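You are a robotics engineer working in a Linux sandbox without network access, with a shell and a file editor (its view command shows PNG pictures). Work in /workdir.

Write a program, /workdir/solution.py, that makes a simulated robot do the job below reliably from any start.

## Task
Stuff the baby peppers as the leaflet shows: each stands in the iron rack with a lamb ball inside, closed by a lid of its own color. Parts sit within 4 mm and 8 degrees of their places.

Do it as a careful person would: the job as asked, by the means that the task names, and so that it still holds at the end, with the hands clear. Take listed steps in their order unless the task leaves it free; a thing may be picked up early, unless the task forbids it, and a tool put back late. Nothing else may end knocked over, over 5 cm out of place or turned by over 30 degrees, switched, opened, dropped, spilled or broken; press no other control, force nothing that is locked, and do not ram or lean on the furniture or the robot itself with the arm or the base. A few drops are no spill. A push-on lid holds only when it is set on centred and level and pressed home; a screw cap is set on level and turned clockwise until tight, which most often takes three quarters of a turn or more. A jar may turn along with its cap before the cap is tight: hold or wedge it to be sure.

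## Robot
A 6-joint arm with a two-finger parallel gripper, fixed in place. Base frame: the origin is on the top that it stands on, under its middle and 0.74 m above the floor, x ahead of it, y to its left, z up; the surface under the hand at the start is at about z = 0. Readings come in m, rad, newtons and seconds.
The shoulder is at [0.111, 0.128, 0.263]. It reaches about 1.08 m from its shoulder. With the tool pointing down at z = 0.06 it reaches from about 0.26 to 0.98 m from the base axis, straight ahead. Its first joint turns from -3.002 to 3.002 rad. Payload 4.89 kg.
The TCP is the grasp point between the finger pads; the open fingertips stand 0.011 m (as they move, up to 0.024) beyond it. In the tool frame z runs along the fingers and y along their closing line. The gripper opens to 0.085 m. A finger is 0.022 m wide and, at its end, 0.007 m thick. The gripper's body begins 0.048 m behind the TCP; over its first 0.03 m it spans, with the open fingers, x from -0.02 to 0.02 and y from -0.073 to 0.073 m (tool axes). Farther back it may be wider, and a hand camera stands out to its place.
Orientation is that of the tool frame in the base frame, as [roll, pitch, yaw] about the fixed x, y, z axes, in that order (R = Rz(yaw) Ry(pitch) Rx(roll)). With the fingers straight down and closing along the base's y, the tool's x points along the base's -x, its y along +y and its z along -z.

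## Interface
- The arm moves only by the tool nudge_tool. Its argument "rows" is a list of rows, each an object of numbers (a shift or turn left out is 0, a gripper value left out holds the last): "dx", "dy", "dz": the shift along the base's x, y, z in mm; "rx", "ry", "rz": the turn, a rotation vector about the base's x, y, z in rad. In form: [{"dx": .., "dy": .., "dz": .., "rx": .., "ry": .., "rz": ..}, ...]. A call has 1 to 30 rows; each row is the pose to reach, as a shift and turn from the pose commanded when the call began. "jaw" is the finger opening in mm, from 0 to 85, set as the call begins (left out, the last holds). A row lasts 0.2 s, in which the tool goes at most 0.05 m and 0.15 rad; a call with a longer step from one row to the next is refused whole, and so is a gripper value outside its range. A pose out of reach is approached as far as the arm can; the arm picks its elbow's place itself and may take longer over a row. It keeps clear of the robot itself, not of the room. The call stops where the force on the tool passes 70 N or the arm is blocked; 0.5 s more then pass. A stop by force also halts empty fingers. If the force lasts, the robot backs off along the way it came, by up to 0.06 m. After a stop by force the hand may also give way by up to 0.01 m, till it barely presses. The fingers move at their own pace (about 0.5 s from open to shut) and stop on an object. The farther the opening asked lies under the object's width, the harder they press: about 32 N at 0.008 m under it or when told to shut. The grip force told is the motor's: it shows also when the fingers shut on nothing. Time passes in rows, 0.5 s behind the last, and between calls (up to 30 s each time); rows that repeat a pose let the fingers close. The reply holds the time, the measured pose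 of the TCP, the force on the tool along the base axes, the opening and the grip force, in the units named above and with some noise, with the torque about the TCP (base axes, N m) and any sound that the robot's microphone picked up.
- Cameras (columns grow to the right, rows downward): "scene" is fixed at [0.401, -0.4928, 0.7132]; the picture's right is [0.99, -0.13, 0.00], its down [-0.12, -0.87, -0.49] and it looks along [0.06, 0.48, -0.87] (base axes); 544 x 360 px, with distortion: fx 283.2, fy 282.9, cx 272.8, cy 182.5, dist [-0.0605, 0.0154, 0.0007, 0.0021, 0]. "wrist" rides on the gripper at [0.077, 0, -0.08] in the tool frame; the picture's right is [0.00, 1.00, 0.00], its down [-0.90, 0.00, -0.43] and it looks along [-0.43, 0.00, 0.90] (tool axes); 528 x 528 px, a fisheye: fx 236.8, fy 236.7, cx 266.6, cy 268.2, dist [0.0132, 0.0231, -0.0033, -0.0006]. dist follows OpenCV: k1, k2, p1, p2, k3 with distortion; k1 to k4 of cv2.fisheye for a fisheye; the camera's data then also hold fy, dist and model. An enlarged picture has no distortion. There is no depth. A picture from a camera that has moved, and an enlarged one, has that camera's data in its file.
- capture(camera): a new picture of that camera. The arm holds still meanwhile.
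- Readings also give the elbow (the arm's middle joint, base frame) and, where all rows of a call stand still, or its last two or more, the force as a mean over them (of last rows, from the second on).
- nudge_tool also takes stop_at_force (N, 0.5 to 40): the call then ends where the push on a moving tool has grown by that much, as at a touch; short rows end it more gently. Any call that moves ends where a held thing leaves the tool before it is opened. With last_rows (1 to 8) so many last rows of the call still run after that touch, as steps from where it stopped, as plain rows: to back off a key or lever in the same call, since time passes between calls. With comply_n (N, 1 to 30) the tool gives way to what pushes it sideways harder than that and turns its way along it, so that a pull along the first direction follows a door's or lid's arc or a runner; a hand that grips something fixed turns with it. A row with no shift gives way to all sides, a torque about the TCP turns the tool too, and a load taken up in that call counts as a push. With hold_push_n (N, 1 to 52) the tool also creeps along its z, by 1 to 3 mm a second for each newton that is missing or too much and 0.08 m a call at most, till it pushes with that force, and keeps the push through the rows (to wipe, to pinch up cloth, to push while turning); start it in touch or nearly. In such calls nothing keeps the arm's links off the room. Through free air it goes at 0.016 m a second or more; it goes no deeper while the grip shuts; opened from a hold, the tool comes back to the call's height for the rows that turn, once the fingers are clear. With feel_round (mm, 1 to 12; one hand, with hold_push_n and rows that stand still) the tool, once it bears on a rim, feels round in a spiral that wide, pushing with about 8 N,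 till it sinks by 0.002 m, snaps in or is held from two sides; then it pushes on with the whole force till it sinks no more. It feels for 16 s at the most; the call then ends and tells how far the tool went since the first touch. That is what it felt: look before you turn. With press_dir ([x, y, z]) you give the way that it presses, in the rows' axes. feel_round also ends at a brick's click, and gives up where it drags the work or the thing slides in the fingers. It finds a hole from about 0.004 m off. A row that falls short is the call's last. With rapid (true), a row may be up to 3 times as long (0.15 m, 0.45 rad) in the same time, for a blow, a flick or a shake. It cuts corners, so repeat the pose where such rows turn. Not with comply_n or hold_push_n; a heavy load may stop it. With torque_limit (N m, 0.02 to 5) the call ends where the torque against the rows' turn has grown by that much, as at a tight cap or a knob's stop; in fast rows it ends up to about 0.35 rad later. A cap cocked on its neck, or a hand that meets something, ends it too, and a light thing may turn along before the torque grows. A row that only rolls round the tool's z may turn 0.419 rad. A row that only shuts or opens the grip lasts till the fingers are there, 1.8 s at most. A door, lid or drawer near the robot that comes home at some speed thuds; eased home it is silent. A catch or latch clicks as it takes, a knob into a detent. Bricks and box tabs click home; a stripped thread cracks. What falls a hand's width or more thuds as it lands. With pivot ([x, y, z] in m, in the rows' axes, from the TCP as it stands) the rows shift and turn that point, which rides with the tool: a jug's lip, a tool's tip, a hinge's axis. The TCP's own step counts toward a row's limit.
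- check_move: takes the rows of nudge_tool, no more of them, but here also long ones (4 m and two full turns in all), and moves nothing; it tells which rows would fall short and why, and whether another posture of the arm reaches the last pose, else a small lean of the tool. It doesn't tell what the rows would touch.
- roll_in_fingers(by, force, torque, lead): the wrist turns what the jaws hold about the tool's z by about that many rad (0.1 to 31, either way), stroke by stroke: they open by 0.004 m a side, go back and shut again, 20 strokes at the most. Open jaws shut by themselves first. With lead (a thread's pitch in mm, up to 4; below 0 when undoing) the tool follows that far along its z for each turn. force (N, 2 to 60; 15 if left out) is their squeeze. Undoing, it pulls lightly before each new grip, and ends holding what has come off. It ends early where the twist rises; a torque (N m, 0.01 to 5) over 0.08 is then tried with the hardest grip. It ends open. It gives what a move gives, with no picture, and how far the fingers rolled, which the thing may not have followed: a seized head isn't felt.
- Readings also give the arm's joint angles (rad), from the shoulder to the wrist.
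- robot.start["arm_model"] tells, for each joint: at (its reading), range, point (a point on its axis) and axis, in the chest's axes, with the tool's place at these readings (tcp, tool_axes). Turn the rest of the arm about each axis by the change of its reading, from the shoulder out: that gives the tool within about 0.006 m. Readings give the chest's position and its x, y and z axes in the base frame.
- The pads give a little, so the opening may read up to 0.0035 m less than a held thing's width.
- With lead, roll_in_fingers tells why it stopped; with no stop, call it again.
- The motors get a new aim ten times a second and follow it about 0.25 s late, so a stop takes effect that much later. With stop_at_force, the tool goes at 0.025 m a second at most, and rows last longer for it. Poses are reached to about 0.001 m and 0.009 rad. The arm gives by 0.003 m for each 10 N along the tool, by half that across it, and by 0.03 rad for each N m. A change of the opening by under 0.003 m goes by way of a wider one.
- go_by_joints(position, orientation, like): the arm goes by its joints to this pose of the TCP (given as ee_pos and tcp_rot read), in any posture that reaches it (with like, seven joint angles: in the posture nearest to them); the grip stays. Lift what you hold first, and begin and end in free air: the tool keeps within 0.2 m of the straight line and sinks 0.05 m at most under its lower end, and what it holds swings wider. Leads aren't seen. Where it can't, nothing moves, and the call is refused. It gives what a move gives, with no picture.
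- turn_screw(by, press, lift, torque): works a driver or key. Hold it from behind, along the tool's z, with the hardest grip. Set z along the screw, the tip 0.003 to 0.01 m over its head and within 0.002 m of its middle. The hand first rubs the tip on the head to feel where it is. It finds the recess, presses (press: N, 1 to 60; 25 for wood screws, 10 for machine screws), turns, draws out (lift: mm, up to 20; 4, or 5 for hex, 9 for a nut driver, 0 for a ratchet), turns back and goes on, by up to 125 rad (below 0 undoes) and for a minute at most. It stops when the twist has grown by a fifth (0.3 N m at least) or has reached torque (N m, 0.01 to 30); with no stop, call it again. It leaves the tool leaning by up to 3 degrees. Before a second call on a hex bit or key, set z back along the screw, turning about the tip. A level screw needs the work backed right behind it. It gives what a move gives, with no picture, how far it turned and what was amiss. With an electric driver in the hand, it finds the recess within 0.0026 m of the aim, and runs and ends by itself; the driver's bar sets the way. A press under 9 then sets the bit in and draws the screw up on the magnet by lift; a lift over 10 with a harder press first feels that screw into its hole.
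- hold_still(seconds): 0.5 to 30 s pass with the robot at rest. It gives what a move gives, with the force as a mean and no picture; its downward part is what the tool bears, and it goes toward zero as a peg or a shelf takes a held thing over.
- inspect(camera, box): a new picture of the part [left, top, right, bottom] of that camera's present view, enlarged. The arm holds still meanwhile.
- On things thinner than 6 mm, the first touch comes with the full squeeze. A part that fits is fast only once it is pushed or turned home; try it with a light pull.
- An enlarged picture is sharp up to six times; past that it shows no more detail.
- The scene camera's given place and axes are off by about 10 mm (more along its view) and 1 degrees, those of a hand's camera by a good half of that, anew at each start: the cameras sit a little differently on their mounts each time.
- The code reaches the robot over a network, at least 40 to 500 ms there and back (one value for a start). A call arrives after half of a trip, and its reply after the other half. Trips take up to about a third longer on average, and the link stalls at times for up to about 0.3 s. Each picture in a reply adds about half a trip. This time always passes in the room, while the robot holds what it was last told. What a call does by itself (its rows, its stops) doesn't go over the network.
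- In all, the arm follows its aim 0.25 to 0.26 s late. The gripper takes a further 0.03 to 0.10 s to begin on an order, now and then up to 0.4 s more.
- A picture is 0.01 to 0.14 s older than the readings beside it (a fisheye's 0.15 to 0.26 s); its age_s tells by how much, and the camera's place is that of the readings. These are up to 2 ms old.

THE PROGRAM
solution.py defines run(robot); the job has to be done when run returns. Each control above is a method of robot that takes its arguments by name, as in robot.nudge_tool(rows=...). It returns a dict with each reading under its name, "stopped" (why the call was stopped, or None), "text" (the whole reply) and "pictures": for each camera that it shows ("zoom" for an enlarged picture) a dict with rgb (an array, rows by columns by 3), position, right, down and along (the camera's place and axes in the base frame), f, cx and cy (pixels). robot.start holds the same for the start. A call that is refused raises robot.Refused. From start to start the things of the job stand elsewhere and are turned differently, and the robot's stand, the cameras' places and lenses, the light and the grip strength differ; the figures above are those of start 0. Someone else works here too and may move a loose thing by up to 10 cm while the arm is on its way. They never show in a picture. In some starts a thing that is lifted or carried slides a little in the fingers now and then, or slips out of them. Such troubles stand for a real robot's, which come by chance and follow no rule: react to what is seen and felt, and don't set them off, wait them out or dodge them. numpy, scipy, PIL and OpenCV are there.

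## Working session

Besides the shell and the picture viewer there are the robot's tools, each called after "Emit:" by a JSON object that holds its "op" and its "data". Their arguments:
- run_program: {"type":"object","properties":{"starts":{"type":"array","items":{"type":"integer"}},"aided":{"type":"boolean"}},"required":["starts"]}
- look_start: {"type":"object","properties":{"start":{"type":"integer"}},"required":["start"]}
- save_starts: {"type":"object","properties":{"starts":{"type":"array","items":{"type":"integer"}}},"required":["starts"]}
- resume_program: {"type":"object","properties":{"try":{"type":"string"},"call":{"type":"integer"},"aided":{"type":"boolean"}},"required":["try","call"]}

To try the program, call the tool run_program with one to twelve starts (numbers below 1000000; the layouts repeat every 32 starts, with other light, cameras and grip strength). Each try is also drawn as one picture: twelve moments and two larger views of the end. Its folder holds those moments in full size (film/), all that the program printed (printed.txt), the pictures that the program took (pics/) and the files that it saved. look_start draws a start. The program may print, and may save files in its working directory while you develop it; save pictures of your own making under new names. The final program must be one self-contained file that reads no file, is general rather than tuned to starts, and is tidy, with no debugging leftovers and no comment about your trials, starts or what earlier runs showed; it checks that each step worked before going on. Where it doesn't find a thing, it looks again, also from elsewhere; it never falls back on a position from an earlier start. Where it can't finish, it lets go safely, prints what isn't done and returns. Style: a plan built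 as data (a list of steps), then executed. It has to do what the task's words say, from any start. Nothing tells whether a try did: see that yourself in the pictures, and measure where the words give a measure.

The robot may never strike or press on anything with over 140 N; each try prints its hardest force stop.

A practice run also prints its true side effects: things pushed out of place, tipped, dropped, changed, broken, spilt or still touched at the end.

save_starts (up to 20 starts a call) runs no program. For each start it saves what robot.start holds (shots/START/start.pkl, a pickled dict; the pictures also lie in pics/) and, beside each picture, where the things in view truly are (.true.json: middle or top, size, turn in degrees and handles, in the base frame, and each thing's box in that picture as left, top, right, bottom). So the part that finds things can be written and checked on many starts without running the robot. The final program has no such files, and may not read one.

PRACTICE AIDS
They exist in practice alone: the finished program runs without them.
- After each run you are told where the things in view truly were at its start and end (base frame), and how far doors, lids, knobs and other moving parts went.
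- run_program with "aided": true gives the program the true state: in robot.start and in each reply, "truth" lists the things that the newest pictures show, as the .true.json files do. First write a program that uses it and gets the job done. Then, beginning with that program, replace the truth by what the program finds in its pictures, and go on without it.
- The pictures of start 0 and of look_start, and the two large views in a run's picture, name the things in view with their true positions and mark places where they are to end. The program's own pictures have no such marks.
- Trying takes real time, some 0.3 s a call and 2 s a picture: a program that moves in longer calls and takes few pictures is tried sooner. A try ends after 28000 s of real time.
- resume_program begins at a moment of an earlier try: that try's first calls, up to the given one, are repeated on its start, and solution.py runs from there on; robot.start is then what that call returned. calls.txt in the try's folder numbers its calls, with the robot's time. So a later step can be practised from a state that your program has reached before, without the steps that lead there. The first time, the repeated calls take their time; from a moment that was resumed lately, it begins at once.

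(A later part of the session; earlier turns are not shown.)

```bash
cd /workdir; cat src/d_parts.py src/e_room.py
```

```text
# ---------------------------------------------------------------- the parts

def lathe(profile, notch=0.0):
    """Points of a turned body with four lobes, from its (height, radius) pairs in mm; the notches lie on its axes."""
    angle = np.linspace(0, 2 * np.pi, 64, endpoint=False)
    ring = heading(angle) * (1 - notch * (1 - np.abs(np.sin(2 * angle))))[:, None]
    return np.concatenate([ring * radius + height * UP for height, radius in profile]) / 1000


# A pepper's and a lid's origin is the middle of its foot, a ball's its centre.
BODIES = {
    "pepper": lathe([(0, 15), (2, 19.3), (5, 20.8), (10, 22), (20, 24), (30, 25.6), (38, 26.8), (43, 27.2),
                     (48, 26.6), (52, 25.5)], notch=0.067),
    "lid": np.vstack([lathe([(6, 25.4), (9, 25.3), (12, 24.5), (15, 21.8), (17, 15)], notch=0.067),
                      lathe([(0, 15), (1.5, 17), (4, 18)])]),
    "ball": lathe([(16.3 * np.sin(a), 16.3 * np.cos(a)) for a in np.linspace(-1.5, 1.5, 21)]),
}
RIM_EDGES = [lathe([(52, radius)], notch=0.056) for radius in (21.15, 25.15)]
STEM = lathe([(18, 4.8), (39, 5.9)])
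MIDDLES = {"pepper": 0.029, "lid": 0.010, "ball": 0.0}
RADII = {"pepper": 0.027, "lid": 0.0255, "ball": 0.0165}


@dataclass(eq=False)
class Part:
    kind: str
    colour: str
    pose: Pose
    score: float = 0.0

    def __str__(self):
        return f"{self.colour} {self.kind}"

    def at(self, pose):
        return Part(self.kind, self.colour, pose, self.score)

    @property
    def middle(self):
        return self.pose.place(MIDDLES[self.kind] * UP)

    @property
    def pieces(self):
        """The convex pieces that make it up, as points."""
        return [self.pose.place(piece) for piece in [BODIES[self.kind]] + [STEM] * (self.kind == "lid")]


def by_score(part):
    return part.score


def flatten(points, eye, towards):
    """Points as seen from the eye when it looks towards a place."""
    axis = unit(towards - eye)
    across = unit(np.cross(axis, [0.6, 0.8, 0.01]))
    rays = points - eye
    return np.stack([rays @ across, rays @ np.cross(axis, across)], -1) / np.maximum(rays @ axis, 1e-3)[..., None]


def rim_of(points, eye):
    """The points of a convex body that make its outline, in order."""
    flat = flatten(points, eye, points.mean(0)).astype(np.float32)
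    return points[cv2.convexHull(flat, returnPoints=False)[:, 0]]


def sample_loop(loop, eye, count=90):
    """Evenly spread points of a closed curve, and their outward normals square to the line of sight."""
    loop = np.vstack([loop, loop[:1]])
    length = np.append(0, np.cumsum(np.linalg.norm(np.diff(unit(loop - eye), axis=0), axis=1)))
    spots = np.linspace(0, length[-1], count, endpoint=False)
    points = np.stack([np.interp(spots, length, axis) for axis in loop.T], -1)
    normals = unit(np.cross(np.roll(points, -1, 0) - np.roll(points, 1, 0), points - eye))
    return points, normals * np.sign(np.sum(normals * (points - points.mean(0))))


def covered(points, piece, eye, margin):
    """Which points appear on a convex piece, or just beside it."""
    middle = piece.mean(0)
    hull = cv2.convexHull(flatten(piece, eye, middle).astype(np.float32))[:, 0]
    sides = np.roll(hull, -1, 0) - hull
    outward = unit(np.stack([sides[:, 1], -sides[:, 0]], -1))
    beyond = flatten(points, eye, middle) @ outward.T - np.sum(hull * outward, -1)
    return beyond.max(-1) < margin / np.linalg.norm(middle - eye)


def lookalikes(part, others):
    return [other for other in others if other.colour == part.colour or (part.colour, other.colour) == ("lamb", "red")]


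def appear_on(points, parts, eye, margin):
    on = np.zeros(len(points), bool)
    for piece in (piece for part in parts for piece in part.pieces):
        on |= covered(points, piece, eye, margin)
    return on


def outline(part, view):
    """Points and normals of the outline of the part's body, without those at its stem or behind the hand."""
    eye = view.camera.pos
    body, *stems = part.pieces
    points, normals = sample_loop(rim_of(body, eye), eye)
    clear = view.shows(points)
    for stem in stems:
        clear &= ~covered(points, stem, eye, 0.0015)
    return points[clear], normals[clear]


def details(part, view):
    """Points and normals of the edges that show from close by: those of a pepper's rim or of a lid's stem."""
    eye = view.camera.pos
    facing = part.pose.rot[:, 2] @ unit(eye - part.pose.place(0.04 * UP))
    if part.kind == "ball" or view.blur(part) > 0.0015 or facing < (0.3 if part.kind == "pepper" else -0.2):
        return np.zeros((2, 0, 3))
    if part.kind == "pepper":
        points, normals = np.hstack([sample_loop(part.pose.place(edge), eye, 64) for edge in RIM_EDGES])
    else:
        points, normals = sample_loop(rim_of(part.pieces[1], eye), eye, 40)
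    clear = view.shows(points, 0.001) & (part.pose.local(points)[:, 2] > 0.022)
    return points[clear], normals[clear]


def colour_edges(part, view, points, normals, span):
    """How far out from each point the part's colour ends, and whether it does."""
    offsets = np.linspace(-span, span, 21)
    lines = points[:, None] + offsets[:, None] * normals[:, None]
    step = max(view.blur(part) / 2, span / 4) * normals[:, None]
    drop = view.likeness(lines - step, part.colour) - view.likeness(lines + step, part.colour)
    tint = view.chroma(lines)[0] * (1 if part.colour in ("red", "lamb") else -1)
    offset, strength = strongest_edges(drop * np.maximum(-np.gradient(tint, axis=1), 0) ** 0.5, offsets)
    return offset, (strength > 0) & (drop.max(1) > 0.3)


def contrast_edges(view, points, normals, span):
    """How far out from each point the sharpest edge of any colour lies, and whether there is one."""
    offsets = np.linspace(-span, span, 21)
    lines = points[:, None] + offsets[:, None] * normals[:, None]
    offset, strength = strongest_edges(view.contrast(lines, offsets), offsets)
    return offset, strength > 100


def measure(part, view, span, others):
    """Edge points of the part, their normals, how far off each is found in the view, and whether it is."""
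    eye, span = view.camera.pos, max(span, view.blur(part), 0.003 * (part.kind == "ball"))
    edges = outline(part, view), details(part, view)
    points, normals = np.hstack(edges)
    if not len(points):
        return points, normals, np.zeros(0), np.zeros(0, bool)
    others = [other for other in others if flat_distance(other.middle, part.middle) < 0.12]
    in_front = [other for other in others if np.linalg.norm(other.middle - eye) < np.linalg.norm(part.middle - eye)]
    by_colour = (np.arange(len(points)) < len(edges[0][0])) & ~appear_on(points, lookalikes(part, others), eye, -0.0005)
    offset, found = np.where(by_colour, colour_edges(part, view, points, normals, span),
                             contrast_edges(view, points, normals, min(span, 0.002)))
    clear = ~appear_on(points, in_front, eye, 0.0015)
    return points[clear], normals[clear], offset[clear], found[clear] > 0


def freedom(part, shift, tilt, spin, axes=np.eye(3)):
    """How far a part may plausibly be shifted along these axes, tilted and spun, as a 6 by 6 matrix."""
    matrix = np.zeros((6, 6))
    matrix[:3, :3], matrix[3:, 3:] = axes * shift, part.pose.rot * [tilt, tilt, spin] * (part.kind != "ball")
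    return matrix


def fit(part, views, free, others=(), spans=(0.006, 0.004, 0.003, 0.002, 0.0015, 0.0015)):
    """Moves the part until its edges lie on those in the views; its score is the share that then do."""
    total = np.zeros(6)
    for span in spans:
        points, normals, offset, found = map(np.concatenate, zip(*(measure(part, view, span, others) for view in views)))
        if found.sum() < 12:
            return Part(part.kind, part.colour, part.pose, 0.0)
        middle = part.middle
        rows = np.hstack([normals, np.cross(points - middle, normals)]) @ free
        tolerance = max(span, 0.003 * (part.kind == "ball")) / 3
        change = np.zeros(6)
        for _ in range(5):
            weight = found / (1 + ((offset - rows @ change) / tolerance) ** 2) ** 2 / (3 * tolerance) ** 2
            change = np.linalg.solve(rows.T * weight @ rows + np.eye(6), rows.T * weight @ offset - total)
        total += change
        shift, rock = np.split(free @ change, 2)
        part = part.at(Pose(middle + shift + turn(rock) @ (part.pose.pos - middle), turn(rock) @ part.pose.rot))
    part.score = np.mean(found / (1 + ((offset - rows @ change) / (1.5 * tolerance)) ** 2))
    return part


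def best_fit(part, views, free, others):
    """The best of the fits that begin with the lobes turned in different ways."""
    spins = (0.0,) if part.kind == "ball" else (0.0, QUARTER / 3, -QUARTER / 3)
    return max((fit(part.at(part.pose.spun(spin)), views, free, others) for spin in spins), key=by_score)


def slide_into_place(part, views, half, rise=0.0):
    """Slides the part sideways, and up or down, to where its colour fills its outline best."""
    sideways = np.arange(-half, half + 0.001, 0.003)
    shifts = combinations(sideways, sideways, np.arange(-rise, rise + 0.001, 0.004)).T[:, None]
    drops = [np.zeros((len(shifts), 0))]
    for view in views:
        points, normals = (a[::2] for a in outline(part, view))
        if len(points) > 3:
            inside, outside = (view.likeness(points + shifts + side * normals, part.colour) for side in (-0.003, 0.003))
            drops.append(inside - outside)
    drops = np.hstack(drops)
    score = np.nansum(drops, 1) / np.maximum(np.isfinite(drops).sum(1), max(drops.shape[1] / 2, 30))
    return Part(part.kind, part.colour, part.pose.shifted(shifts[score.argmax(), 0]), score.max())


def tumble_into_place(part, views, count, half, rise):
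    """The part tipped in this many ways and slid into place each time, the best first."""
    number = np.arange(1 if part.kind == "ball" else count)
    rotations = turn(heading(2.4 * number) * np.arccos(1 - 2 * number / count)[:, None])
    guesses = [part.at(Pose(part.middle - MIDDLES[part.kind] * rot[:, 2], rot)) for rot in rotations]
    return sorted((slide_into_place(guess, views, half, rise) for guess in guesses), key=by_score, reverse=True)


def colour_spots(views, centre, half, colour, height):
    """Places at this height that most views show in that colour."""
    grid = ground_grid(centre, half, 0.003, height)
    likeness = [np.where(view.shows(grid), view.likeness(grid, colour), np.nan) for view in views]
    votes = np.nansum(likeness, 0) / np.maximum(np.isfinite(likeness).sum(0), 1)
    votes = cv2.GaussianBlur(votes.astype(np.float32), (0, 0), 2.7)
    peaks = (votes >= cv2.dilate(votes, np.ones((13, 13)))) & (votes > 0.35)
    return grid[peaks][np.argsort(-votes[peaks])]


def ball_share(view, pepper):
    """How much of what shows through a pepper's mouth, where a ball would lie, has the colour of lamb."""
    points = ground_grid(pepper.middle, 0.009, 0.001, pepper.pose.pos[2] + 0.028).reshape(-1, 3)
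    seen = view.shows(points) & covered(points, pepper.pose.place(RIM_EDGES[0]), view.camera.pos, -0.002)
    return np.sum(view.likeness(points, "lamb") * seen) / max(seen.sum(), 50)


# ---------------------------------------------------------------- the room

def disc(radius):
    return cv2.getStructuringElement(cv2.MORPH_ELLIPSE, (2 * radius + 1,) * 2)


class Room:
    """What hides the table top: large areas count as tall (wall, leaflet), small ones as low clutter."""
    STEP, HALF = 0.005, 0.8

    def __init__(self, views, rack, parts=()):
        grid = ground_grid(rack.pos, self.HALF, self.STEP, 0)
        self.corner = grid[0, 0, :2]
        wood = np.any([view.wooden(grid) & view.shows(grid, 0.004) for view in views], 0).astype(np.uint8)
        _, labels, stats, _ = cv2.connectedComponentsWithStats(cv2.morphologyEx(wood, cv2.MORPH_OPEN, disc(1)))
        table = ((stats[:, cv2.CC_STAT_AREA] > 600)[labels] & (labels > 0)).astype(np.uint8)
        for _ in range(25):
            table = cv2.dilate(table, disc(1)) & wood
        hidden = (table == 0) & np.any(np.abs(rack.local(grid)[..., :2]) > np.add(RACK_HALF, 0.02), -1)
        for part in parts:
            hidden &= flat_distance(grid, part.middle) > 0.033
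        hidden = hidden.astype(np.uint8)
        tall = cv2.morphologyEx(hidden, cv2.MORPH_OPEN, disc(16))
        for _ in range(4):
            tall = cv2.dilate(tall, disc(1)) & hidden
        self.tall, self.low = self.distances(tall), self.distances(cv2.morphologyEx(hidden, cv2.MORPH_OPEN, disc(1)))

    def distances(self, mask):
        """How far each cell lies outside the mask; below zero inside."""
        outside, inside = (cv2.distanceTransform(m, cv2.DIST_L2, cv2.DIST_MASK_PRECISE) for m in (1 - mask, mask))
        return (outside - inside) * self.STEP

    def read(self, distances, points):
        cells = np.clip(np.round((points[..., :2] - self.corner) / self.STEP), 0, len(distances) - 1).astype(int)
        return distances[cells[..., 1], cells[..., 0]]


def apart(part, others):
    return all(np.linalg.norm(part.middle - other.middle) > 0.85 * (RADII[part.kind] + RADII[other.kind])
               for other in others)


def find_parts(views, rack, room):
    """The parts that stand upright on the table: of each sort the best seen, and no more than the job needs."""
    guesses = []
    for colour in ("red", "yellow", "green", "lamb"):
        for spot in colour_spots(views, rack.pos, 0.55, colour, 0.018):
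            if room.read(room.tall, spot) > -0.03:
                guesses += [slide_into_place(Part(kind, colour, Pose(spot * [1, 1, kind == "ball"])), views, 0.021)
                            for kind in (["ball"] if colour == "lamb" else ["pepper", "lid"])]
    wanted = [sort for colour in HOLE_COLOURS for sort in (("pepper", colour), ("ball", "lamb"), ("lid", colour))]
    parts = []
    for part in sorted(guesses, key=by_score, reverse=True):
        if part.score > 0.3 and (part.kind, part.colour) in wanted and apart(part, parts):
            wanted.remove((part.kind, part.colour))
            parts.append(part)
    return parts


def find_strays(lost, views, centre, half, room, others):
    """Rough poses of what might be a lost part, however it lies, the best seen first."""
    views = [view.without(lookalikes(lost, others)) for view in views]
    guesses = []
    for height in (0.02, 0.055):
        spots = [spot for spot in colour_spots(views, centre, half, lost.colour, height)
                 if room.read(room.tall, spot) > -0.03]
        guesses += [tumble_into_place(lost.at(Pose(spot - MIDDLES[lost.kind] * UP)), views, 12, 0.012, 0.016)[0]
                    for spot in spots[:10]]
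    strays = []
    for guess in sorted(guesses, key=by_score, reverse=True):
        if guess.score > 0.25 and apart(guess, strays):
            strays.append(guess)
    return strays


def find_pose(guess, views, others):
    """The exact pose of a part near a rough guess, however it lies."""
    masked = [view.without(lookalikes(guess, others)) for view in views]
    guess = tumble_into_place(guess, masked, 6, 0.021, 0.02)[0]
    return max((best_fit(part, views, freedom(part, 0.01, 0.4, 0.5), others)
                for part in tumble_into_place(guess, masked, 80, 0.009, 0.008)[:6]), key=by_score)
```

```bash
cd /workdir; cat src/f_motion.py; cat src/z_dev.py
```

```text
# ---------------------------------------------------------------- planning moves

SHOULDER = np.array([0.06, 0.0, 0.263])
SIDE_OFFSET, KNUCKLE, HAND_LENGTH = 0.134, 0.100, 0.242
STRETCH, TWIST = (0.17, 0.80), 2.9
STAND = Pose(np.array([0.025, -0.025, 0.0])), (0.135, 0.195), 0.11
CLUTTER_HEIGHT, TRAVEL_HEIGHT = 0.075, 0.068


def hand_spheres(gap):
    """The hand as spheres: x, y, z in the tool's axes, and the radius."""
    half, tip = gap / 2, tip_reach(gap)
    finger = [(0.006, half + 0.005, tip - 0.005, 0.006), (-0.006, half + 0.005, tip - 0.005, 0.006),
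              (0, half + 0.006, tip - 0.022, 0.012), (0, 0.6 * half + 0.022, tip - 0.048, 0.017),
              (0, 0.048 + half / 8, -0.06, 0.02), (0, 0.05, -0.09, 0.022)]
    body = [(0, 0, -0.072, 0.026), (0, 0, -0.11, 0.043), (0, 0, -0.17, 0.045), (0, 0, -HAND_LENGTH, 0.06),
            (0.083, 0, -0.093, 0.023), (0.055, 0, -0.115, 0.025), (-0.044, 0, -0.115, 0.02)]
    return np.array(finger + [(x, -y, z, radius) for x, y, z, radius in finger] + body)


def posture(pos, rot):
    """The first joint's angle, the stretch from the shoulder, the last joint's angle and the wrist's two housings."""
    wrist = pos - HAND_LENGTH * rot[..., 2]
    swing = bearing(wrist - SHOULDER) - np.arcsin(np.minimum(SIDE_OFFSET / flat_distance(wrist, SHOULDER), 1))
    side = heading(swing + QUARTER)
    hinge = unit(np.cross(rot[..., 2], side))
    knuckle = wrist - KNUCKLE * hinge
    forearm = knuckle - SIDE_OFFSET * side
    twist = np.arctan2(np.sum(rot[..., 1] * hinge, -1), -np.sum(rot[..., 0] * hinge, -1))
    return swing, np.linalg.norm(forearm - SHOULDER, axis=-1), twist, np.stack([knuckle, forearm], -2)


def yaw_and_lean(tool):
    """The tool's yaw, counted on from the first joint's angle, and its remaining lean as a rotation vector."""
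    axis = np.cross(-UP, tool.rot[:, 2])
    lean = unit(axis) * np.arctan2(np.linalg.norm(axis), -tool.rot[2, 2])
    swing = posture(tool.pos, tool.rot)[0]
    yaw = swing + wrap(bearing(-(turn(-lean) @ tool.rot)[:, 0]) - swing)
    return np.append(yaw, about(UP, -yaw) @ lean)


def straight(start, goal, step=0.04):
    """Poses in even steps along the straight way to the goal."""
    shift, rotation = goal.pos - start.pos, Rotation.from_matrix(goal.rot @ start.rot.T).as_rotvec()
    count = int(max(np.linalg.norm(shift) / step, np.linalg.norm(rotation) / 0.12)) + 1
    return [Pose(start.pos + share * shift, turn(share * rotation) @ start.rot)
            for share in np.arange(1, count + 1) / count]


def arc(start, goal, turning):
    """Poses along an arc round the robot's base; the hand turns over this stretch of the way."""
    share = np.linspace(0, 1, 121)[:, None]
    ends = np.array([[flat_distance(pose.pos, SHOULDER), bearing(pose.pos - SHOULDER), pose.pos[2], *yaw_and_lean(pose)]
                     for pose in (start, goal)])
    way = ends[0] + np.hstack([share] * 3 + [ramp(share, *turning)] * 4) * (ends[1] - ends[0])
    pos = SHOULDER * [1, 1, 0] + way[:, :1] * heading(way[:, 1]) + way[:, 2:3] * UP
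    rot = about(UP, way[:, 3]) @ turn(way[:, 4:]) @ tool_rotation(0.0)
    effort = np.cumsum(np.maximum(np.linalg.norm(np.diff(pos, axis=0), axis=1) / 0.036,
                                  np.linalg.norm(np.diff(way[:, 3:], axis=0), axis=1) / 0.11))
    rows = np.unique(np.searchsorted(effort, np.linspace(0, effort[-1], int(effort[-1]) + 2)[1:]))
    return [Pose(pos[row + 1], rot[row + 1]) for row in rows]


def awkwardness(poses):
    """A mild preference for an upright hand with its last joint near the middle."""
    return 0.6 * (1 + poses.rot[:, 2, 2]) + 0.02 * posture(poses.pos, poses.rot)[2] ** 2


class Planner:
    """Rates poses of the hand by how near they come to things and to the limits of the arm."""

    def __init__(self, gap, room=None, rack=None, parts=(), held=None):
        self.room, self.spheres = room, hand_spheres(gap)
        if held:
            skin = np.vstack([piece[::37] for piece in held.pieces])
            self.spheres = np.vstack([self.spheres, np.insert(skin, 3, 0.001, axis=1)])
        self.boxes = [STAND] + [(rack, RACK_HALF, RACK_TOP)] * bool(rack)
        pieces = [piece for part in parts for piece in part.pieces]
        self.posts = [(piece.mean(0), flat_distance(piece, piece.mean(0)).max(), piece[:, 2].max()) for piece in pieces]

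    def costs(self, poses):
        """About 1 for each spot of the hand that would just touch something."""
        pos, rot = poses.pos, poses.rot
        _, stretch, twist, housings = posture(pos, rot)
        centres = np.hstack([pos[:, None] + self.spheres[:, :3] @ rot.transpose(0, 2, 1), housings])
        radii, height = np.append(self.spheres[:, 3], [0.06, 0.06]), centres[..., 2]

        def crowding(beside, top, wanted):
            above = height - top
            clear = np.hypot(np.maximum(beside, 0), np.maximum(above, 0)) + np.minimum(np.maximum(beside, above), 0)
            return np.maximum(1 - (clear - radii) / wanted, 0) ** 2

        cost = crowding(-1.0, 0.0, 0.004)
        for (pose, half, top), wanted in zip(self.boxes, (0.03, 0.006)):
            cost += crowding((np.abs(pose.local(centres)[..., :2]) - half).max(-1), top, wanted)
        for middle, radius, top in self.posts:
            cost += crowding(flat_distance(centres, middle) - radius, top, 0.012)
        if self.room:
            cost += crowding(self.room.read(self.room.tall, centres), 1.0, 0.03)
            cost += 0.1 * np.minimum(crowding(self.room.read(self.room.low, centres), CLUTTER_HEIGHT, 0.012), 1)
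        overreach = np.maximum(STRETCH[0] - stretch, 0) + np.maximum(stretch - STRETCH[1], 0)
        return cost.sum(1) + (overreach / 0.005) ** 2 + (np.maximum(np.abs(twist) - TWIST, 0) / 0.05) ** 2

    def lowest(self, pose):
        return (pose.place(self.spheres[:, :3])[:, 2] - self.spheres[:, 3]).min()

    def route(self, start, goal):
        """The lowest clear way: up, round and down."""
        floor = max(TRAVEL_HEIGHT + pose.pos[2] - self.lowest(pose) for pose in (start, goal))
        options = []
        for rise, turning in itertools.product((0, 0.02, 0.04, 0.07, 0.12), ((0, 1), (0.5, 1), (0, 0.5), (0.3, 0.7))):
            up, down = (pose.shifted(max(floor + rise - pose.pos[2], 0) * UP) for pose in (start, goal))
            way = straight(start, up) + [up] + arc(up, down, turning) + [down] + straight(down, goal)
            costs = self.costs(Pose(np.array([pose.pos for pose in way]), np.array([pose.rot for pose in way])))
            options.append((costs.sum() + 3 * rise + 0.004 * len(way), way))
        return min(options, key=lambda option: option[0])[1]


# ---------------------------------------------------------------- the arm

class Arm:
    """Moves the hand and takes pictures with its camera."""

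    def __init__(self, robot):
        self.robot, self.lens = robot, robot.start["pictures"]["wrist"]
        self.note(robot.start)
        self.mount = self.tool.inverse() @ camera_pose(self.lens)
        self.mount_error, self.wood = Pose(np.zeros(3)), (0.0, 0.4)

    def note(self, reply):
        self.tool = Pose(np.array(reply["ee_pos"]), Rotation.from_euler("xyz", reply["tcp_rot"]).as_matrix())
        self.gap, self.stopped = reply["finger_gap"], reply["stopped"]

    def rows(self, poses):
        changes = [[*(pose.pos - self.tool.pos) * 1000, *Rotation.from_matrix(pose.rot @ self.tool.rot.T).as_rotvec()]
                   for pose in poses]
        return [dict(zip(("dx", "dy", "dz", "rx", "ry", "rz"), map(float, change))) for change in changes]

    def follow(self, poses, **options):
        """Goes through these poses; tells whether it did without being stopped."""
        while poses:
            count = len(poses) if len(poses) <= 30 else 24
            self.note(self.robot.nudge_tool(rows=self.rows(poses[:count]), **options))
            if self.stopped:
                return False
            poses = poses[count:] and straight(self.tool, poses[count]) + poses[count + 1:]
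        return True

    def go(self, poses, gap=None):
        """Goes through these poses and comes to rest at the last."""
        options = {} if gap is None else {"jaw": 1000 * gap}
        if not self.follow(poses + poses[-1:] * 2, **options):
            raise Trouble(f"the move was stopped: {self.stopped}")
        if np.linalg.norm(self.tool.pos - poses[-1].pos) > 0.015:
            raise Trouble("the arm does not reach there")

    def settle(self, goal):
        """Takes out the last millimetres between the hand and a pose close by."""
        for _ in range(3):
            off = goal.inverse() @ self.tool
            if np.linalg.norm(off.pos) > 0.0006 or Rotation.from_matrix(off.rot).magnitude() > 0.01:
                self.go(straight(self.tool, goal))

    def feel(self, goal, step=0.005):
        """Goes straight to the goal, but stops at a touch; tells whether it got there."""
        return self.follow(straight(self.tool, goal, step), stop_at_force=4)

    def set_jaws(self, gap):
        self.note(self.robot.nudge_tool(rows=[{}], jaw=1000 * gap))

    def view(self, picture, gap):
        return View(picture, self.mount_error, camera_pose(picture) @ self.mount.inverse(), gap, self.wood)

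    def look(self):
        return self.view(self.robot.capture(camera="wrist")["pictures"]["wrist"], self.gap)

    def look_closely(self, centre, radius):
        """An enlarged picture of what lies within this radius of a place."""
        local = (self.tool @ self.mount @ self.mount_error).local(centre)
        size = self.lens["rgb"].shape[0]
        half = np.clip(self.lens["f"] * radius / np.linalg.norm(local), 30, size / 2 - 1)
        pixel = np.clip(to_pixels(local, self.lens), half, size - half)
        box = [float(edge) for edge in (*(pixel - half), *(pixel + half))]
        return self.view(self.robot.inspect(camera="wrist", box=box)["pictures"]["zoom"], self.gap)


# ---- dev only
import pickle, traceback, time, sys
T0 = time.time(); LOG = []; PICS = {}; G = {}
SKIP = ('t','ee_pos','tcp_rot','force','finger_gap','grip_force','stopped','text','torque','joint angles','elbow','chest position','chest axes','pictures','truth',"joints allow a turn about the tool's z of",'taken')
class Spy:
    def __init__(s, robot):
        s.r = robot; s.start = robot.start; s.Refused = robot.Refused; s.truth = robot.start.get('truth'); s.n = 0; s.t = 0; s.fmax = 0
    def __getattr__(s, name):
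        def call(**kw):
            r = getattr(s.r, name)(**kw); s.n += 1
            if r.get('truth') and r.get('pictures'): s.truth = r['truth']
            for p in (r.get('pictures') or {}).values():
                p['call'] = s.n
                PICS[s.n] = dict({k: v for k, v in p.items() if k != 'rgb'}, truth=s.truth, jpg=cv2.imencode('.jpg', p['rgb'][..., ::-1], [cv2.IMWRITE_JPEG_QUALITY, 97, cv2.IMWRITE_JPEG_SAMPLING_FACTOR, cv2.IMWRITE_JPEG_SAMPLING_FACTOR_444])[1])
            s.t = r.get('t', s.t)
            if r.get('force'): s.fmax = max(s.fmax, np.linalg.norm(r['force']))
            if r.get('stopped') and ('stop_at_force' not in kw or 'left' in r['stopped']): print('   !! call', s.n, 't', s.t, r['stopped'][:60], r.get('ee_pos'), r.get('finger_gap'))
            extra = {k: v for k, v in r.items() if k not in SKIP and 'mean' not in k and 'times; it has' not in k and not k.startswith('stopped in row')}
            if extra: print('   ?? call', s.n, str(extra)[:300])
            return r
        return call
def pk(x):
    if isinstance(x, View): return ('View', x.lens.get('call'), pk(x.given.inverse() @ x.camera), pk(x.tool), x.gap, x.wood)
    if isinstance(x, Part): return ('Part', x.kind, x.colour, pk(x.pose), x.score)
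    if isinstance(x, Pose): return ('Pose', x.pos, x.rot)
    if isinstance(x, Room): return ('Room', x.corner, x.tall.astype(np.float16), x.low.astype(np.float16))
    if isinstance(x, (list, tuple)): return [pk(y) for y in x]
    return x
def versus(found):
    T = G['spy'].truth or []
    c = found.pose.place({'pepper': 0.026, 'lid': 0.02, 'ball': 0}[found.kind] * UP)
    same = [t for t in T if found.colour in t['name'] and ('lid' in t['name']) == (found.kind == 'lid') and np.linalg.norm(t['centre'] - c) < 0.03]
    if not same: return ''
    t = min(same, key=lambda t: np.linalg.norm(t['centre'] - c))
    return f"| err {np.round(1000*(c-t['centre']),1)} yaw {np.degrees(wrap(found.pose.yaw-np.radians(t['yaw']),QUARTER)):.0f} true tilt {t.get('tilt')}"
def watch(name):
    f = globals()[name]
    def g(*a, **kw):
        caller = sys._getframe(1).f_code.co_name
        top = not G.get('busy'); G['busy'] = True
        args = pk(a) if top else None
        try: r = f(*a, **kw)
        finally: G['busy'] = not top
        if top:
            LOG.append(dict(f=name, caller=caller, args=args, result=pk(r), call=G['spy'].n))
            if isinstance(r, Part): text = f'{r} {r.score:.2f} at {np.round(r.middle,3)} moved {np.round(1000*(r.pose.pos-a[0].pose.pos),1)} tilt {np.degrees(r.pose.tilt):.0f} {versus(r)}'
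            elif isinstance(r, list): text = str(len(r)) + ' ' + ', '.join(f'{p} {p.score:.2f}' + (f' {np.round(p.middle,2)}' if name != 'find_parts' else '') for p in r[-4:])
            elif isinstance(r, tuple): text = f'{r[-1]:.4f}' + (f' moved {np.round(1000*(r[0].place(HOLES)-a[1].place(HOLES))[a[2][0]],1)}' if name == 'refine_rack' else '')
            else: text = f'{r:.2f}'
            print(f'   [{G["spy"].n}] {caller}/{name} {text}')
        return r
    globals()[name] = g
for _n in ('best_fit', 'fit', 'find_pose', 'find_strays', 'find_parts', 'ball_share', 'refine_rack', 'calibrate'): watch(_n)
_bg = Cook.best_grasp
def _best_grasp(self, part):
    r = _bg(self, part)
    if sys._getframe(1).f_code.co_name == 'pick_up': print(f'   grasp cost {r[0]:.2f} tilt {180-np.degrees(r[2].tilt):.0f} width {r[1].width}')
    return r
Cook.best_grasp = _best_grasp
_co = Cook.carry_out
def _carry_out(self, step):
    print('--', step); return _co(self, step)
Cook.carry_out = _carry_out
#HOOK
_run = run
def run(robot):
    G['spy'] = spy = Spy(robot)
    try:
        _run(spy)
    except Exception:
        print('CRASH', traceback.format_exc()[-900:])
    print('calls', spy.n, 't', spy.t, 'real', round(time.time() - T0), 'cpu', round(time.process_time()), 'fmax', round(spy.fmax, 1))
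    pickle.dump((LOG, PICS), open('log.pkl', 'wb'))
    print('\n' * 2500)
```

```bash
cd /workdir; cat src/g_job.py
```

```text
# ---------------------------------------------------------------- the plan

@dataclass(frozen=True)
class Grip:
    spot: float      # height of the gripped spot above the part's origin
    rise: float      # how much higher a hand that leans flat grips, to keep its lower corner clear
    inset: float     # how far behind the fingertips the spot lies
    width: float     # the opening that shows a good grip
    opening: float   # the opening on the way to the part
    squeeze: float   # the opening asked for to grip it
    release: float   # the opening to let it go
    lean: float      # how far the hand may lean against the part's axis and still set it in place


GRIPS = {
    "pepper": [Grip(0.043, 0.007, 0.009, 0.049, 0.072, 0.038, 0.062, 0.9)],
    "ball": [Grip(0.000, 0.008, 0.008, 0.033, 0.048, 0.024, 0.042, 0.9)],
    "lid": [Grip(0.0295, 0.009, 0.010, 0.010, 0.034, 0.000, 0.030, 0.9),
            Grip(0.009, 0.000, 0.008, 0.048, 0.068, 0.036, 0.066, -1.0)],
}

# Heights of a part's origin: while it is aimed, when it is let go, and in the end.
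HEIGHTS = {"pepper": (0.045, RACK_FLOOR, RACK_FLOOR), "ball": (0.088, 0.069, 0.028), "lid": (0.072, 0.052, 0.052)}
LAYERS = ("pepper", "ball", "lid")

# Where the camera goes, seen from a spot: away from the robot, to the left, up; then its yaw and lean.
OVERVIEWS = [(-0.2, 0.08, 0.36, 0.0, -0.26), (-0.1, -0.12, 0.36, -1.2, -0.26),
             (0.08, -0.05, 0.36, 0.0, -0.26), (0.0, 0.08, 0.36, 1.2, -0.26)]
CALIBRATION_VIEWS = [(0.0, -0.03, 0.21, 1.6, -0.17), (0.0, 0.0, 0.21, 0.5, -0.44),
                     (-0.044, 0.024, 0.21, -0.5, 0.0), (0.0, 0.0, 0.21, -1.6, -0.35)]
SEARCH_VIEWS = [(-0.03, 0.08, 0.3, -0.9, -0.2), (-0.1, 0.0, 0.3, 0.0, -0.1), (-0.03, -0.08, 0.3, 0.9, -0.2)]
CLOSE_VIEWS = [(0.02, -0.1, 0.22, 1.8, 0.0), (-0.1, 0.0, 0.22, 0.0, 0.0), (0.02, 0.1, 0.22, -1.8, 0.0)]
LOOK_BACK, GOOD_FIT, ATTEMPTS = 0.07, 0.5, 8


@dataclass(frozen=True)
class Step:
    """Puts one part in, or on top of, one of the rack's holes."""
    kind: str
    hole: int

    @property
    def colour(self):
        return "lamb" if self.kind == "ball" else HOLE_COLOURS[self.hole]

    @property
    def needs(self):
        return [Step(kind, self.hole) for kind in LAYERS[:LAYERS.index(self.kind)]]

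    def takes(self, part):
        return (part.kind, part.colour) == (self.kind, self.colour)

    def __str__(self):
        return f"{self.colour} {self.kind} at hole {self.hole + 1}"


def make_plan(rack, parts):
    """The leaflet's steps; in each, the holes far from the parts come first, so that nothing passes over the filled."""
    plan = []
    for kind in LAYERS:
        pile = np.mean([rack.pos] + [part.middle for part in parts if part.kind == kind], 0)
        plan += [Step(kind, int(hole)) for hole in np.argsort(-flat_distance(rack.place(HOLES), pile))]
    return plan


def grasps(part, grip):
    """Poses of the hand that grip the part across its axis, and how far each leans against that axis."""
    yaw, lean, higher = combinations(np.radians(np.arange(0, 360, 10)), np.radians(np.arange(-135, 136, 5)),
                                     (0, 0.0035, 0.007) if part.kind == "ball" and part.middle[2] > 0.04 else (0,))
    rot = tool_rotation(yaw, lean)
    spot = np.outer(grip.spot + grip.rise * np.abs(np.sin(lean)) + higher, UP)
    poses = part.pose @ Pose(spot + (grip.inset - tip_reach(grip.width)) * rot[..., 2], rot)
    from_above = poses.tilt > np.radians(122)
    return poses[from_above], np.abs(lean[from_above])


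# ---------------------------------------------------------------- the job

class Cook:
    """Keeps track of where everything is, and carries out the steps."""

    def __init__(self, robot):
        self.arm = Arm(robot)
        self.rack = self.room = None
        self.held = self.grip = None      # the part in the hand, in the tool's frame, and how it is gripped
        self.loose, self.lost = [], []    # parts whose poses are known, and where missing ones were last
        self.placed = {}                  # the part of each finished step

    def others(self, part=None):
        return [other for other in [*self.loose, *self.placed.values()] if other is not part]

    def planner(self, gap, without=None):
        return Planner(gap, self.room, self.rack, self.others(without), self.held)

    def travel(self, goal, gap=None):
        self.arm.go(self.planner(gap or self.arm.gap).route(self.arm.tool, goal), gap)

    def visit(self, centre, viewpoint):
        """Takes the camera to a viewpoint, or as near to it as is clear and in reach."""
        changes = combinations(*[np.linspace(-0.12, 0.12, 7)] * 2, (0, 0.04), (0, -0.4, 0.4), (0, -0.2, 0.2, 0.4))
        away, left, height, yaw, lean = changes + np.array(viewpoint)[:, None]
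        angle = bearing(centre - SHOULDER)
        rot = tool_rotation(angle + yaw, lean)
        camera = centre * [1, 1, 0] + np.stack([away, left, height], -1) @ about(UP, angle).T
        poses = Pose(camera - rot @ self.arm.mount.pos, rot)
        gap = None if self.held else 0.08
        costs = self.planner(gap or self.arm.gap).costs(poses) + [30, 30, 30, 0.3, 0.6] @ changes ** 2
        self.travel(poses[costs.argmin()], gap)

    def pictures(self, centre, viewpoints, radius=None):
        views = []
        for viewpoint in viewpoints:
            self.visit(centre, viewpoint)
            views.append(self.arm.look_closely(centre, radius) if radius else self.arm.look())
        return views

    # ---- finding things

    def find_rack(self):
        """The rack's rough pose. The scene camera tells where to look first."""
        arm = self.arm
        hint = search_rack(View(arm.robot.capture(camera="scene")["pictures"]["scene"]))[0].pos
        for aside in (0.0, -0.5, 0.5, -1.0, 1.0):
            for angle in (bearing(arm.tool.pos - SHOULDER), bearing(hint - SHOULDER) + aside):
                self.travel(Pose(SHOULDER + 0.4 * heading(angle) + 0.1 * UP, tool_rotation(angle)))
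            rack, score = search_rack(arm.look())
            if score > 0.55:
                return rack
        raise Trouble("the rack was not found")

    def survey(self):
        """Calibrates the camera and finds the rack, the loose parts and what stands in the way."""
        arm = self.arm
        rough = self.find_rack()
        views = self.pictures(rough.pos, OVERVIEWS)
        mount_error, rack, misfit = calibrate(self.pictures(rough.place(RACK_TOP * UP), CALIBRATION_VIEWS, 0.115))
        if misfit > 0.0004 or flat_distance(rack.pos, rough.pos) > 0.035:
            raise Trouble("the pictures of the rack do not agree")
        arm.mount_error = mount_error
        arm.wood = wood_colour(arm.view(views[2].lens, views[2].gap), rack)
        views = [arm.view(view.lens, view.gap) for view in views]
        self.loose = find_parts(views, rack, Room(views, rack))
        self.rack, self.room = rack, Room(views, rack, self.loose)

    def follow_rack(self):
        """Finds the rack again, in case it was moved; what stands in it has gone along."""
        filled = [step.hole for step in self.placed if step.kind == "pepper"]
        views = self.pictures(self.rack.pos, SEARCH_VIEWS)
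        rack, score = max((search_rack(view, filled) for view in views), key=lambda found: found[1])
        if score > 0.5 and flat_distance(rack.place(HOLES), self.rack.place(HOLES)).max() > 0.005:
            rack = facing_like(rack, self.rack)
            for part in self.placed.values():
                part.pose = rack @ self.rack.inverse() @ part.pose
            self.rack = rack

    def lose(self, part):
        self.loose = [other for other in self.loose if other is not part]
        self.lost.append(part)

    def search(self, lost):
        """Looks for a part: in the rack below where it was last, round that place, then all over the table."""
        for hole in np.flatnonzero(flat_distance(self.rack.place(HOLES), lost.middle) < 0.05):
            step = Step(lost.kind, int(hole))
            if step.takes(lost) and self.is_due(step) and self.confirm(step):
                return
        towards_robot = self.rack.pos - 0.25 * heading(bearing(self.rack.pos - SHOULDER))
        for centre, viewpoints, half in ((lost.middle, SEARCH_VIEWS, 0.2), (self.rack.pos, OVERVIEWS, 0.55),
                                         (towards_robot, SEARCH_VIEWS, 0.45)):
            guesses = find_strays(lost, self.pictures(centre, viewpoints), centre, half, self.room, self.others())[:3]
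            if half < 0.3:
                guesses.append(lost.at(Pose(lost.pose.pos * [1, 1, 0] + min(lost.pose.pos[2], 0.05) * UP)))
            for guess in guesses:
                part = find_pose(guess, self.pictures(guess.middle, CLOSE_VIEWS, 0.06), self.others())
                if part.score > GOOD_FIT and all(np.linalg.norm(part.middle - other.middle) > 0.015
                                                 for other in self.others()):
                    self.loose.append(part)
                    return
        raise Trouble("it was not found")

    # ---- picking up

    def best_grasp(self, part):
        """The cost, the grip and the hand's pose of the best way to take a part."""
        options = []
        for grip in GRIPS[part.kind]:
            poses, leans = grasps(part, grip)
            planner = self.planner(grip.opening, without=part)
            costs = sum(planner.costs(poses.backed_off(back)) for back in (0, LOOK_BACK / 2, LOOK_BACK))
            costs += awkwardness(poses) + 0.6 * (1 - np.cos(leans)) + (leans > grip.lean) * (3 + 3 * (grip.lean < 0))
            options.append((costs.min(), grip, poses[costs.argmin()]))
        return min(options, key=lambda option: option[0])

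    def choose(self, step):
        """The part to take next: one that is up on the rack, else one that is easy to take and near the hole."""
        def cost(part):
            distance = flat_distance(part.middle, self.rack.place(HOLES[step.hole]))
            return self.best_grasp(part)[0] + 2 * distance - 100 * (distance < 0.11 and part.middle[2] > 0.03)
        return min((part for part in self.loose if step.takes(part)), key=cost)

    def pick_up(self, part):
        arm = self.arm
        for _ in range(3):
            _, grip, grasp = self.best_grasp(part)
            self.travel(grasp.backed_off(LOOK_BACK), grip.opening)
            views, others = [arm.look_closely(part.middle, 0.05)], self.others(part)
            found = best_fit(slide_into_place(part, views, 0.021, others), views,
                             freedom(part, (0.01, 0.01, 0), 0, 0.5), others)
            if found.score < GOOD_FIT:
                self.lose(part)
                raise Trouble("it is not where it was")
            shift, part.pose = found.pose.pos - part.pose.pos, found.pose
            if np.linalg.norm(shift) < 0.008:
                break
        grasp = grasp.shifted(shift)
        arm.settle(grasp.backed_off(LOOK_BACK))
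        if arm.feel(grasp) or np.linalg.norm(arm.tool.pos - grasp.pos) < 0.004:
            arm.set_jaws(grip.squeeze)
        if abs(arm.gap - grip.width) > 0.005:
            arm.set_jaws(grip.opening)
            arm.go(straight(arm.tool, grasp.backed_off(LOOK_BACK)))
            self.lose(part)
            raise Trouble("the fingers did not get hold of it")
        self.loose.remove(part)
        pose = arm.tool.inverse() @ part.pose
        self.held, self.grip = part.at(pose.shifted([0, -pose.place(grip.spot * UP)[1], 0])), grip

    # ---- putting down

    def in_hand(self):
        return self.held.at(self.arm.tool @ self.held.pose)

    def seat(self, step, height):
        """The pose of a step's part at this height over its place."""
        pepper = self.placed.get(Step("pepper", step.hole))
        middle = pepper.middle if pepper else self.rack.place(HOLES[step.hole])
        return Pose(middle * [1, 1, 0] + height * UP, self.rack.rot)

    def aim(self, step, height, near=None):
        """The hand's pose that holds the part so, its lobes square to the rack: the clearest, or the nearest."""
        spins = np.arange(0, 2 * np.pi, np.pi / 36 if step.kind == "ball" else QUARTER)
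        poses = self.seat(step, height).spun(spins) @ self.held.pose.inverse()
        if near:
            return poses[np.sum(poses.rot * near.rot, (1, 2)).argmax()]
        return poses[np.argmin(self.planner(self.grip.release).costs(poses) + awkwardness(poses))]

    def sees_place(self, step, view):
        """Whether the hole or the pepper is where it should be, below the held part."""
        if step.kind == "pepper":
            rack, share = refine_rack(view, self.rack, [step.hole])
            self.rack = self.rack.shifted((rack.place(HOLES) - self.rack.place(HOLES))[step.hole] * (share > 0.4))
            return share > 0.4
        pepper = self.placed[Step("pepper", step.hole)]
        found = fit(pepper, [view], freedom(pepper, (0.003, 0.003, 0), 0, 0.03), [self.in_hand(), *self.others(pepper)])
        pepper.pose = found.pose if found.score > 0.4 else pepper.pose
        return found.score > 0.4

    def put_down(self, step):
        arm, (hover_height, release_height, seat_height) = self.arm, HEIGHTS[step.kind]
        hover = self.aim(step, hover_height)
        self.travel(hover)
        for _ in range(3):
            guess = self.in_hand()
            view = arm.look_closely(guess.middle - 0.01 * UP, 0.05)
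            found = best_fit(guess, [view], freedom(guess, (0.002, 0.0005, 0.002), 0.05, 0.3, arm.tool.rot),
                             [other for other in self.others() if other.kind == "pepper"])
            if found.score > GOOD_FIT:
                self.held = found.at(view.tool.inverse() @ found.pose)
            elif step.kind != "ball":
                self.set_aside()
                raise Trouble("it has turned in the fingers")
            if not self.sees_place(step, view):
                self.follow_rack()
                raise Trouble("its place is not where it was")
            before, hover = hover, self.aim(step, hover_height, hover)
            arm.settle(hover)
            if np.linalg.norm(hover.pos - before.pos) < 0.003:
                break
        goal = self.aim(step, release_height, hover)
        if arm.feel(goal.shifted(0.004 * UP), 0.004):
            arm.feel(goal.shifted(-0.003 * UP * (step.kind != "ball")), 0.0015)
        if arm.tool.pos[2] - goal.pos[2] > 0.012 and self.still_holds():
            arm.go(straight(arm.tool, hover))
            self.set_aside()
            raise Trouble("it does not go in")
        part = self.in_hand().at(self.seat(step, seat_height))
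        self.let_go()
        if not self.confirm(step):
            self.lose(part)
            raise Trouble("it does not sit right")

    def still_holds(self):
        return abs(self.arm.gap - self.grip.width) < 0.006

    def let_go(self):
        self.arm.set_jaws(self.grip.release)
        self.held = None
        self.arm.go(straight(self.arm.tool, self.arm.tool.shifted(0.05 * UP)))

    def set_aside(self):
        """Sets the held part down on a clear piece of the table, as upright as the hand can hold it."""
        arm, spots = self.arm, ground_grid(self.rack.pos, 0.4, 0.02, 0).reshape(-1, 3)
        clear = [self.room.read(self.room.low, spots), self.room.read(self.room.tall, spots) - 0.05,
                 (np.abs(self.rack.local(spots)[:, :2]) - RACK_HALF).max(1)]
        clear += [flat_distance(spots, other.middle) - 0.03 for other in self.others()]
        spot = spots[np.argmax(np.min(clear, 0) - 0.3 * np.abs(flat_distance(spots, SHOULDER) - 0.55))]
        rot = tool_rotation(*combinations(np.radians(np.arange(0, 360, 15)), np.radians(np.arange(-55, 46, 5))))
        lowest = (rot @ np.vstack(self.held.pieces).T)[:, 2].min(1)
        poses = Pose(spot - rot @ self.held.middle * [1, 1, 0] - np.outer(lowest, UP), rot)
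        costs = Planner(self.grip.release, self.room, self.rack, self.others()).costs(poses) + awkwardness(poses)
        goal = poses[np.argmin(costs + 3 * (poses @ self.held.pose).tilt)]
        self.travel(goal.shifted(0.025 * UP))
        arm.feel(goal.shifted(-0.002 * UP), 0.003)
        self.lose(self.in_hand())
        self.let_go()

    # ---- checking

    def confirm(self, step):
        """Looks whether a step's part sits in its place, and if so counts the step as done."""
        self.placed.pop(step, None)
        seat = self.seat(step, HEIGHTS[step.kind][2])
        part = Part(step.kind, step.colour, seat)
        yaw = wrap(yaw_and_lean(self.arm.tool)[0] - bearing(seat.pos - SHOULDER))
        views = self.pictures(part.middle, [(*-0.06 * heading(yaw)[:2], 0.23, yaw, 0.0)], 0.05)
        if step.kind == "ball":
            sits = ball_share(views[0], self.placed[Step("pepper", step.hole)]) > 0.3
        else:
            part = best_fit(part, views, freedom(part, (0.004, 0.004, 0.002), 0.05, 0.3), self.others())
            sits = (part.score > GOOD_FIT and np.linalg.norm(part.pose.pos - seat.pos) < 0.003
                    and part.pose.tilt < np.radians(5) and abs(wrap(part.pose.yaw - seat.yaw, QUARTER)) < np.radians(7))
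        if sits:
            self.placed[step] = part
        return sits

    def is_due(self, step):
        return step not in self.placed and all(need in self.placed for need in step.needs)

    # ---- carrying out a step

    def advance(self, step):
        """Goes on with a step from where it stands."""
        if not self.held:
            if not any(step.takes(part) for part in self.loose + self.lost):
                self.lose(Part(step.kind, step.colour, self.rack))
            while self.lost:
                self.search(self.lost.pop())
            if step in self.placed or not any(step.takes(part) for part in self.loose):
                return
            self.pick_up(self.choose(step))
        if np.pi - self.held.pose.tilt > self.grip.lean + 0.1:
            self.set_aside()
        else:
            self.put_down(step)

    def carry_out(self, step):
        for _ in range(ATTEMPTS):
            try:
                self.advance(step)
            except Trouble as trouble:
                print(f"{step}: {trouble}")
                if self.held and not self.still_holds():
                    self.lose(self.in_hand())
                    self.held = None
            if step in self.placed:
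                return
        if self.held:
            self.set_aside()


def run(robot):
    cook = Cook(robot)
    cook.survey()
    plan = make_plan(cook.rack, cook.loose)
    for step in plan:
        if cook.is_due(step):
            cook.carry_out(step)
    cook.visit(cook.rack.pos, SEARCH_VIEWS[1])
    for step in plan:
        if step not in cook.placed:
            print(f"Not done: {step}")
```

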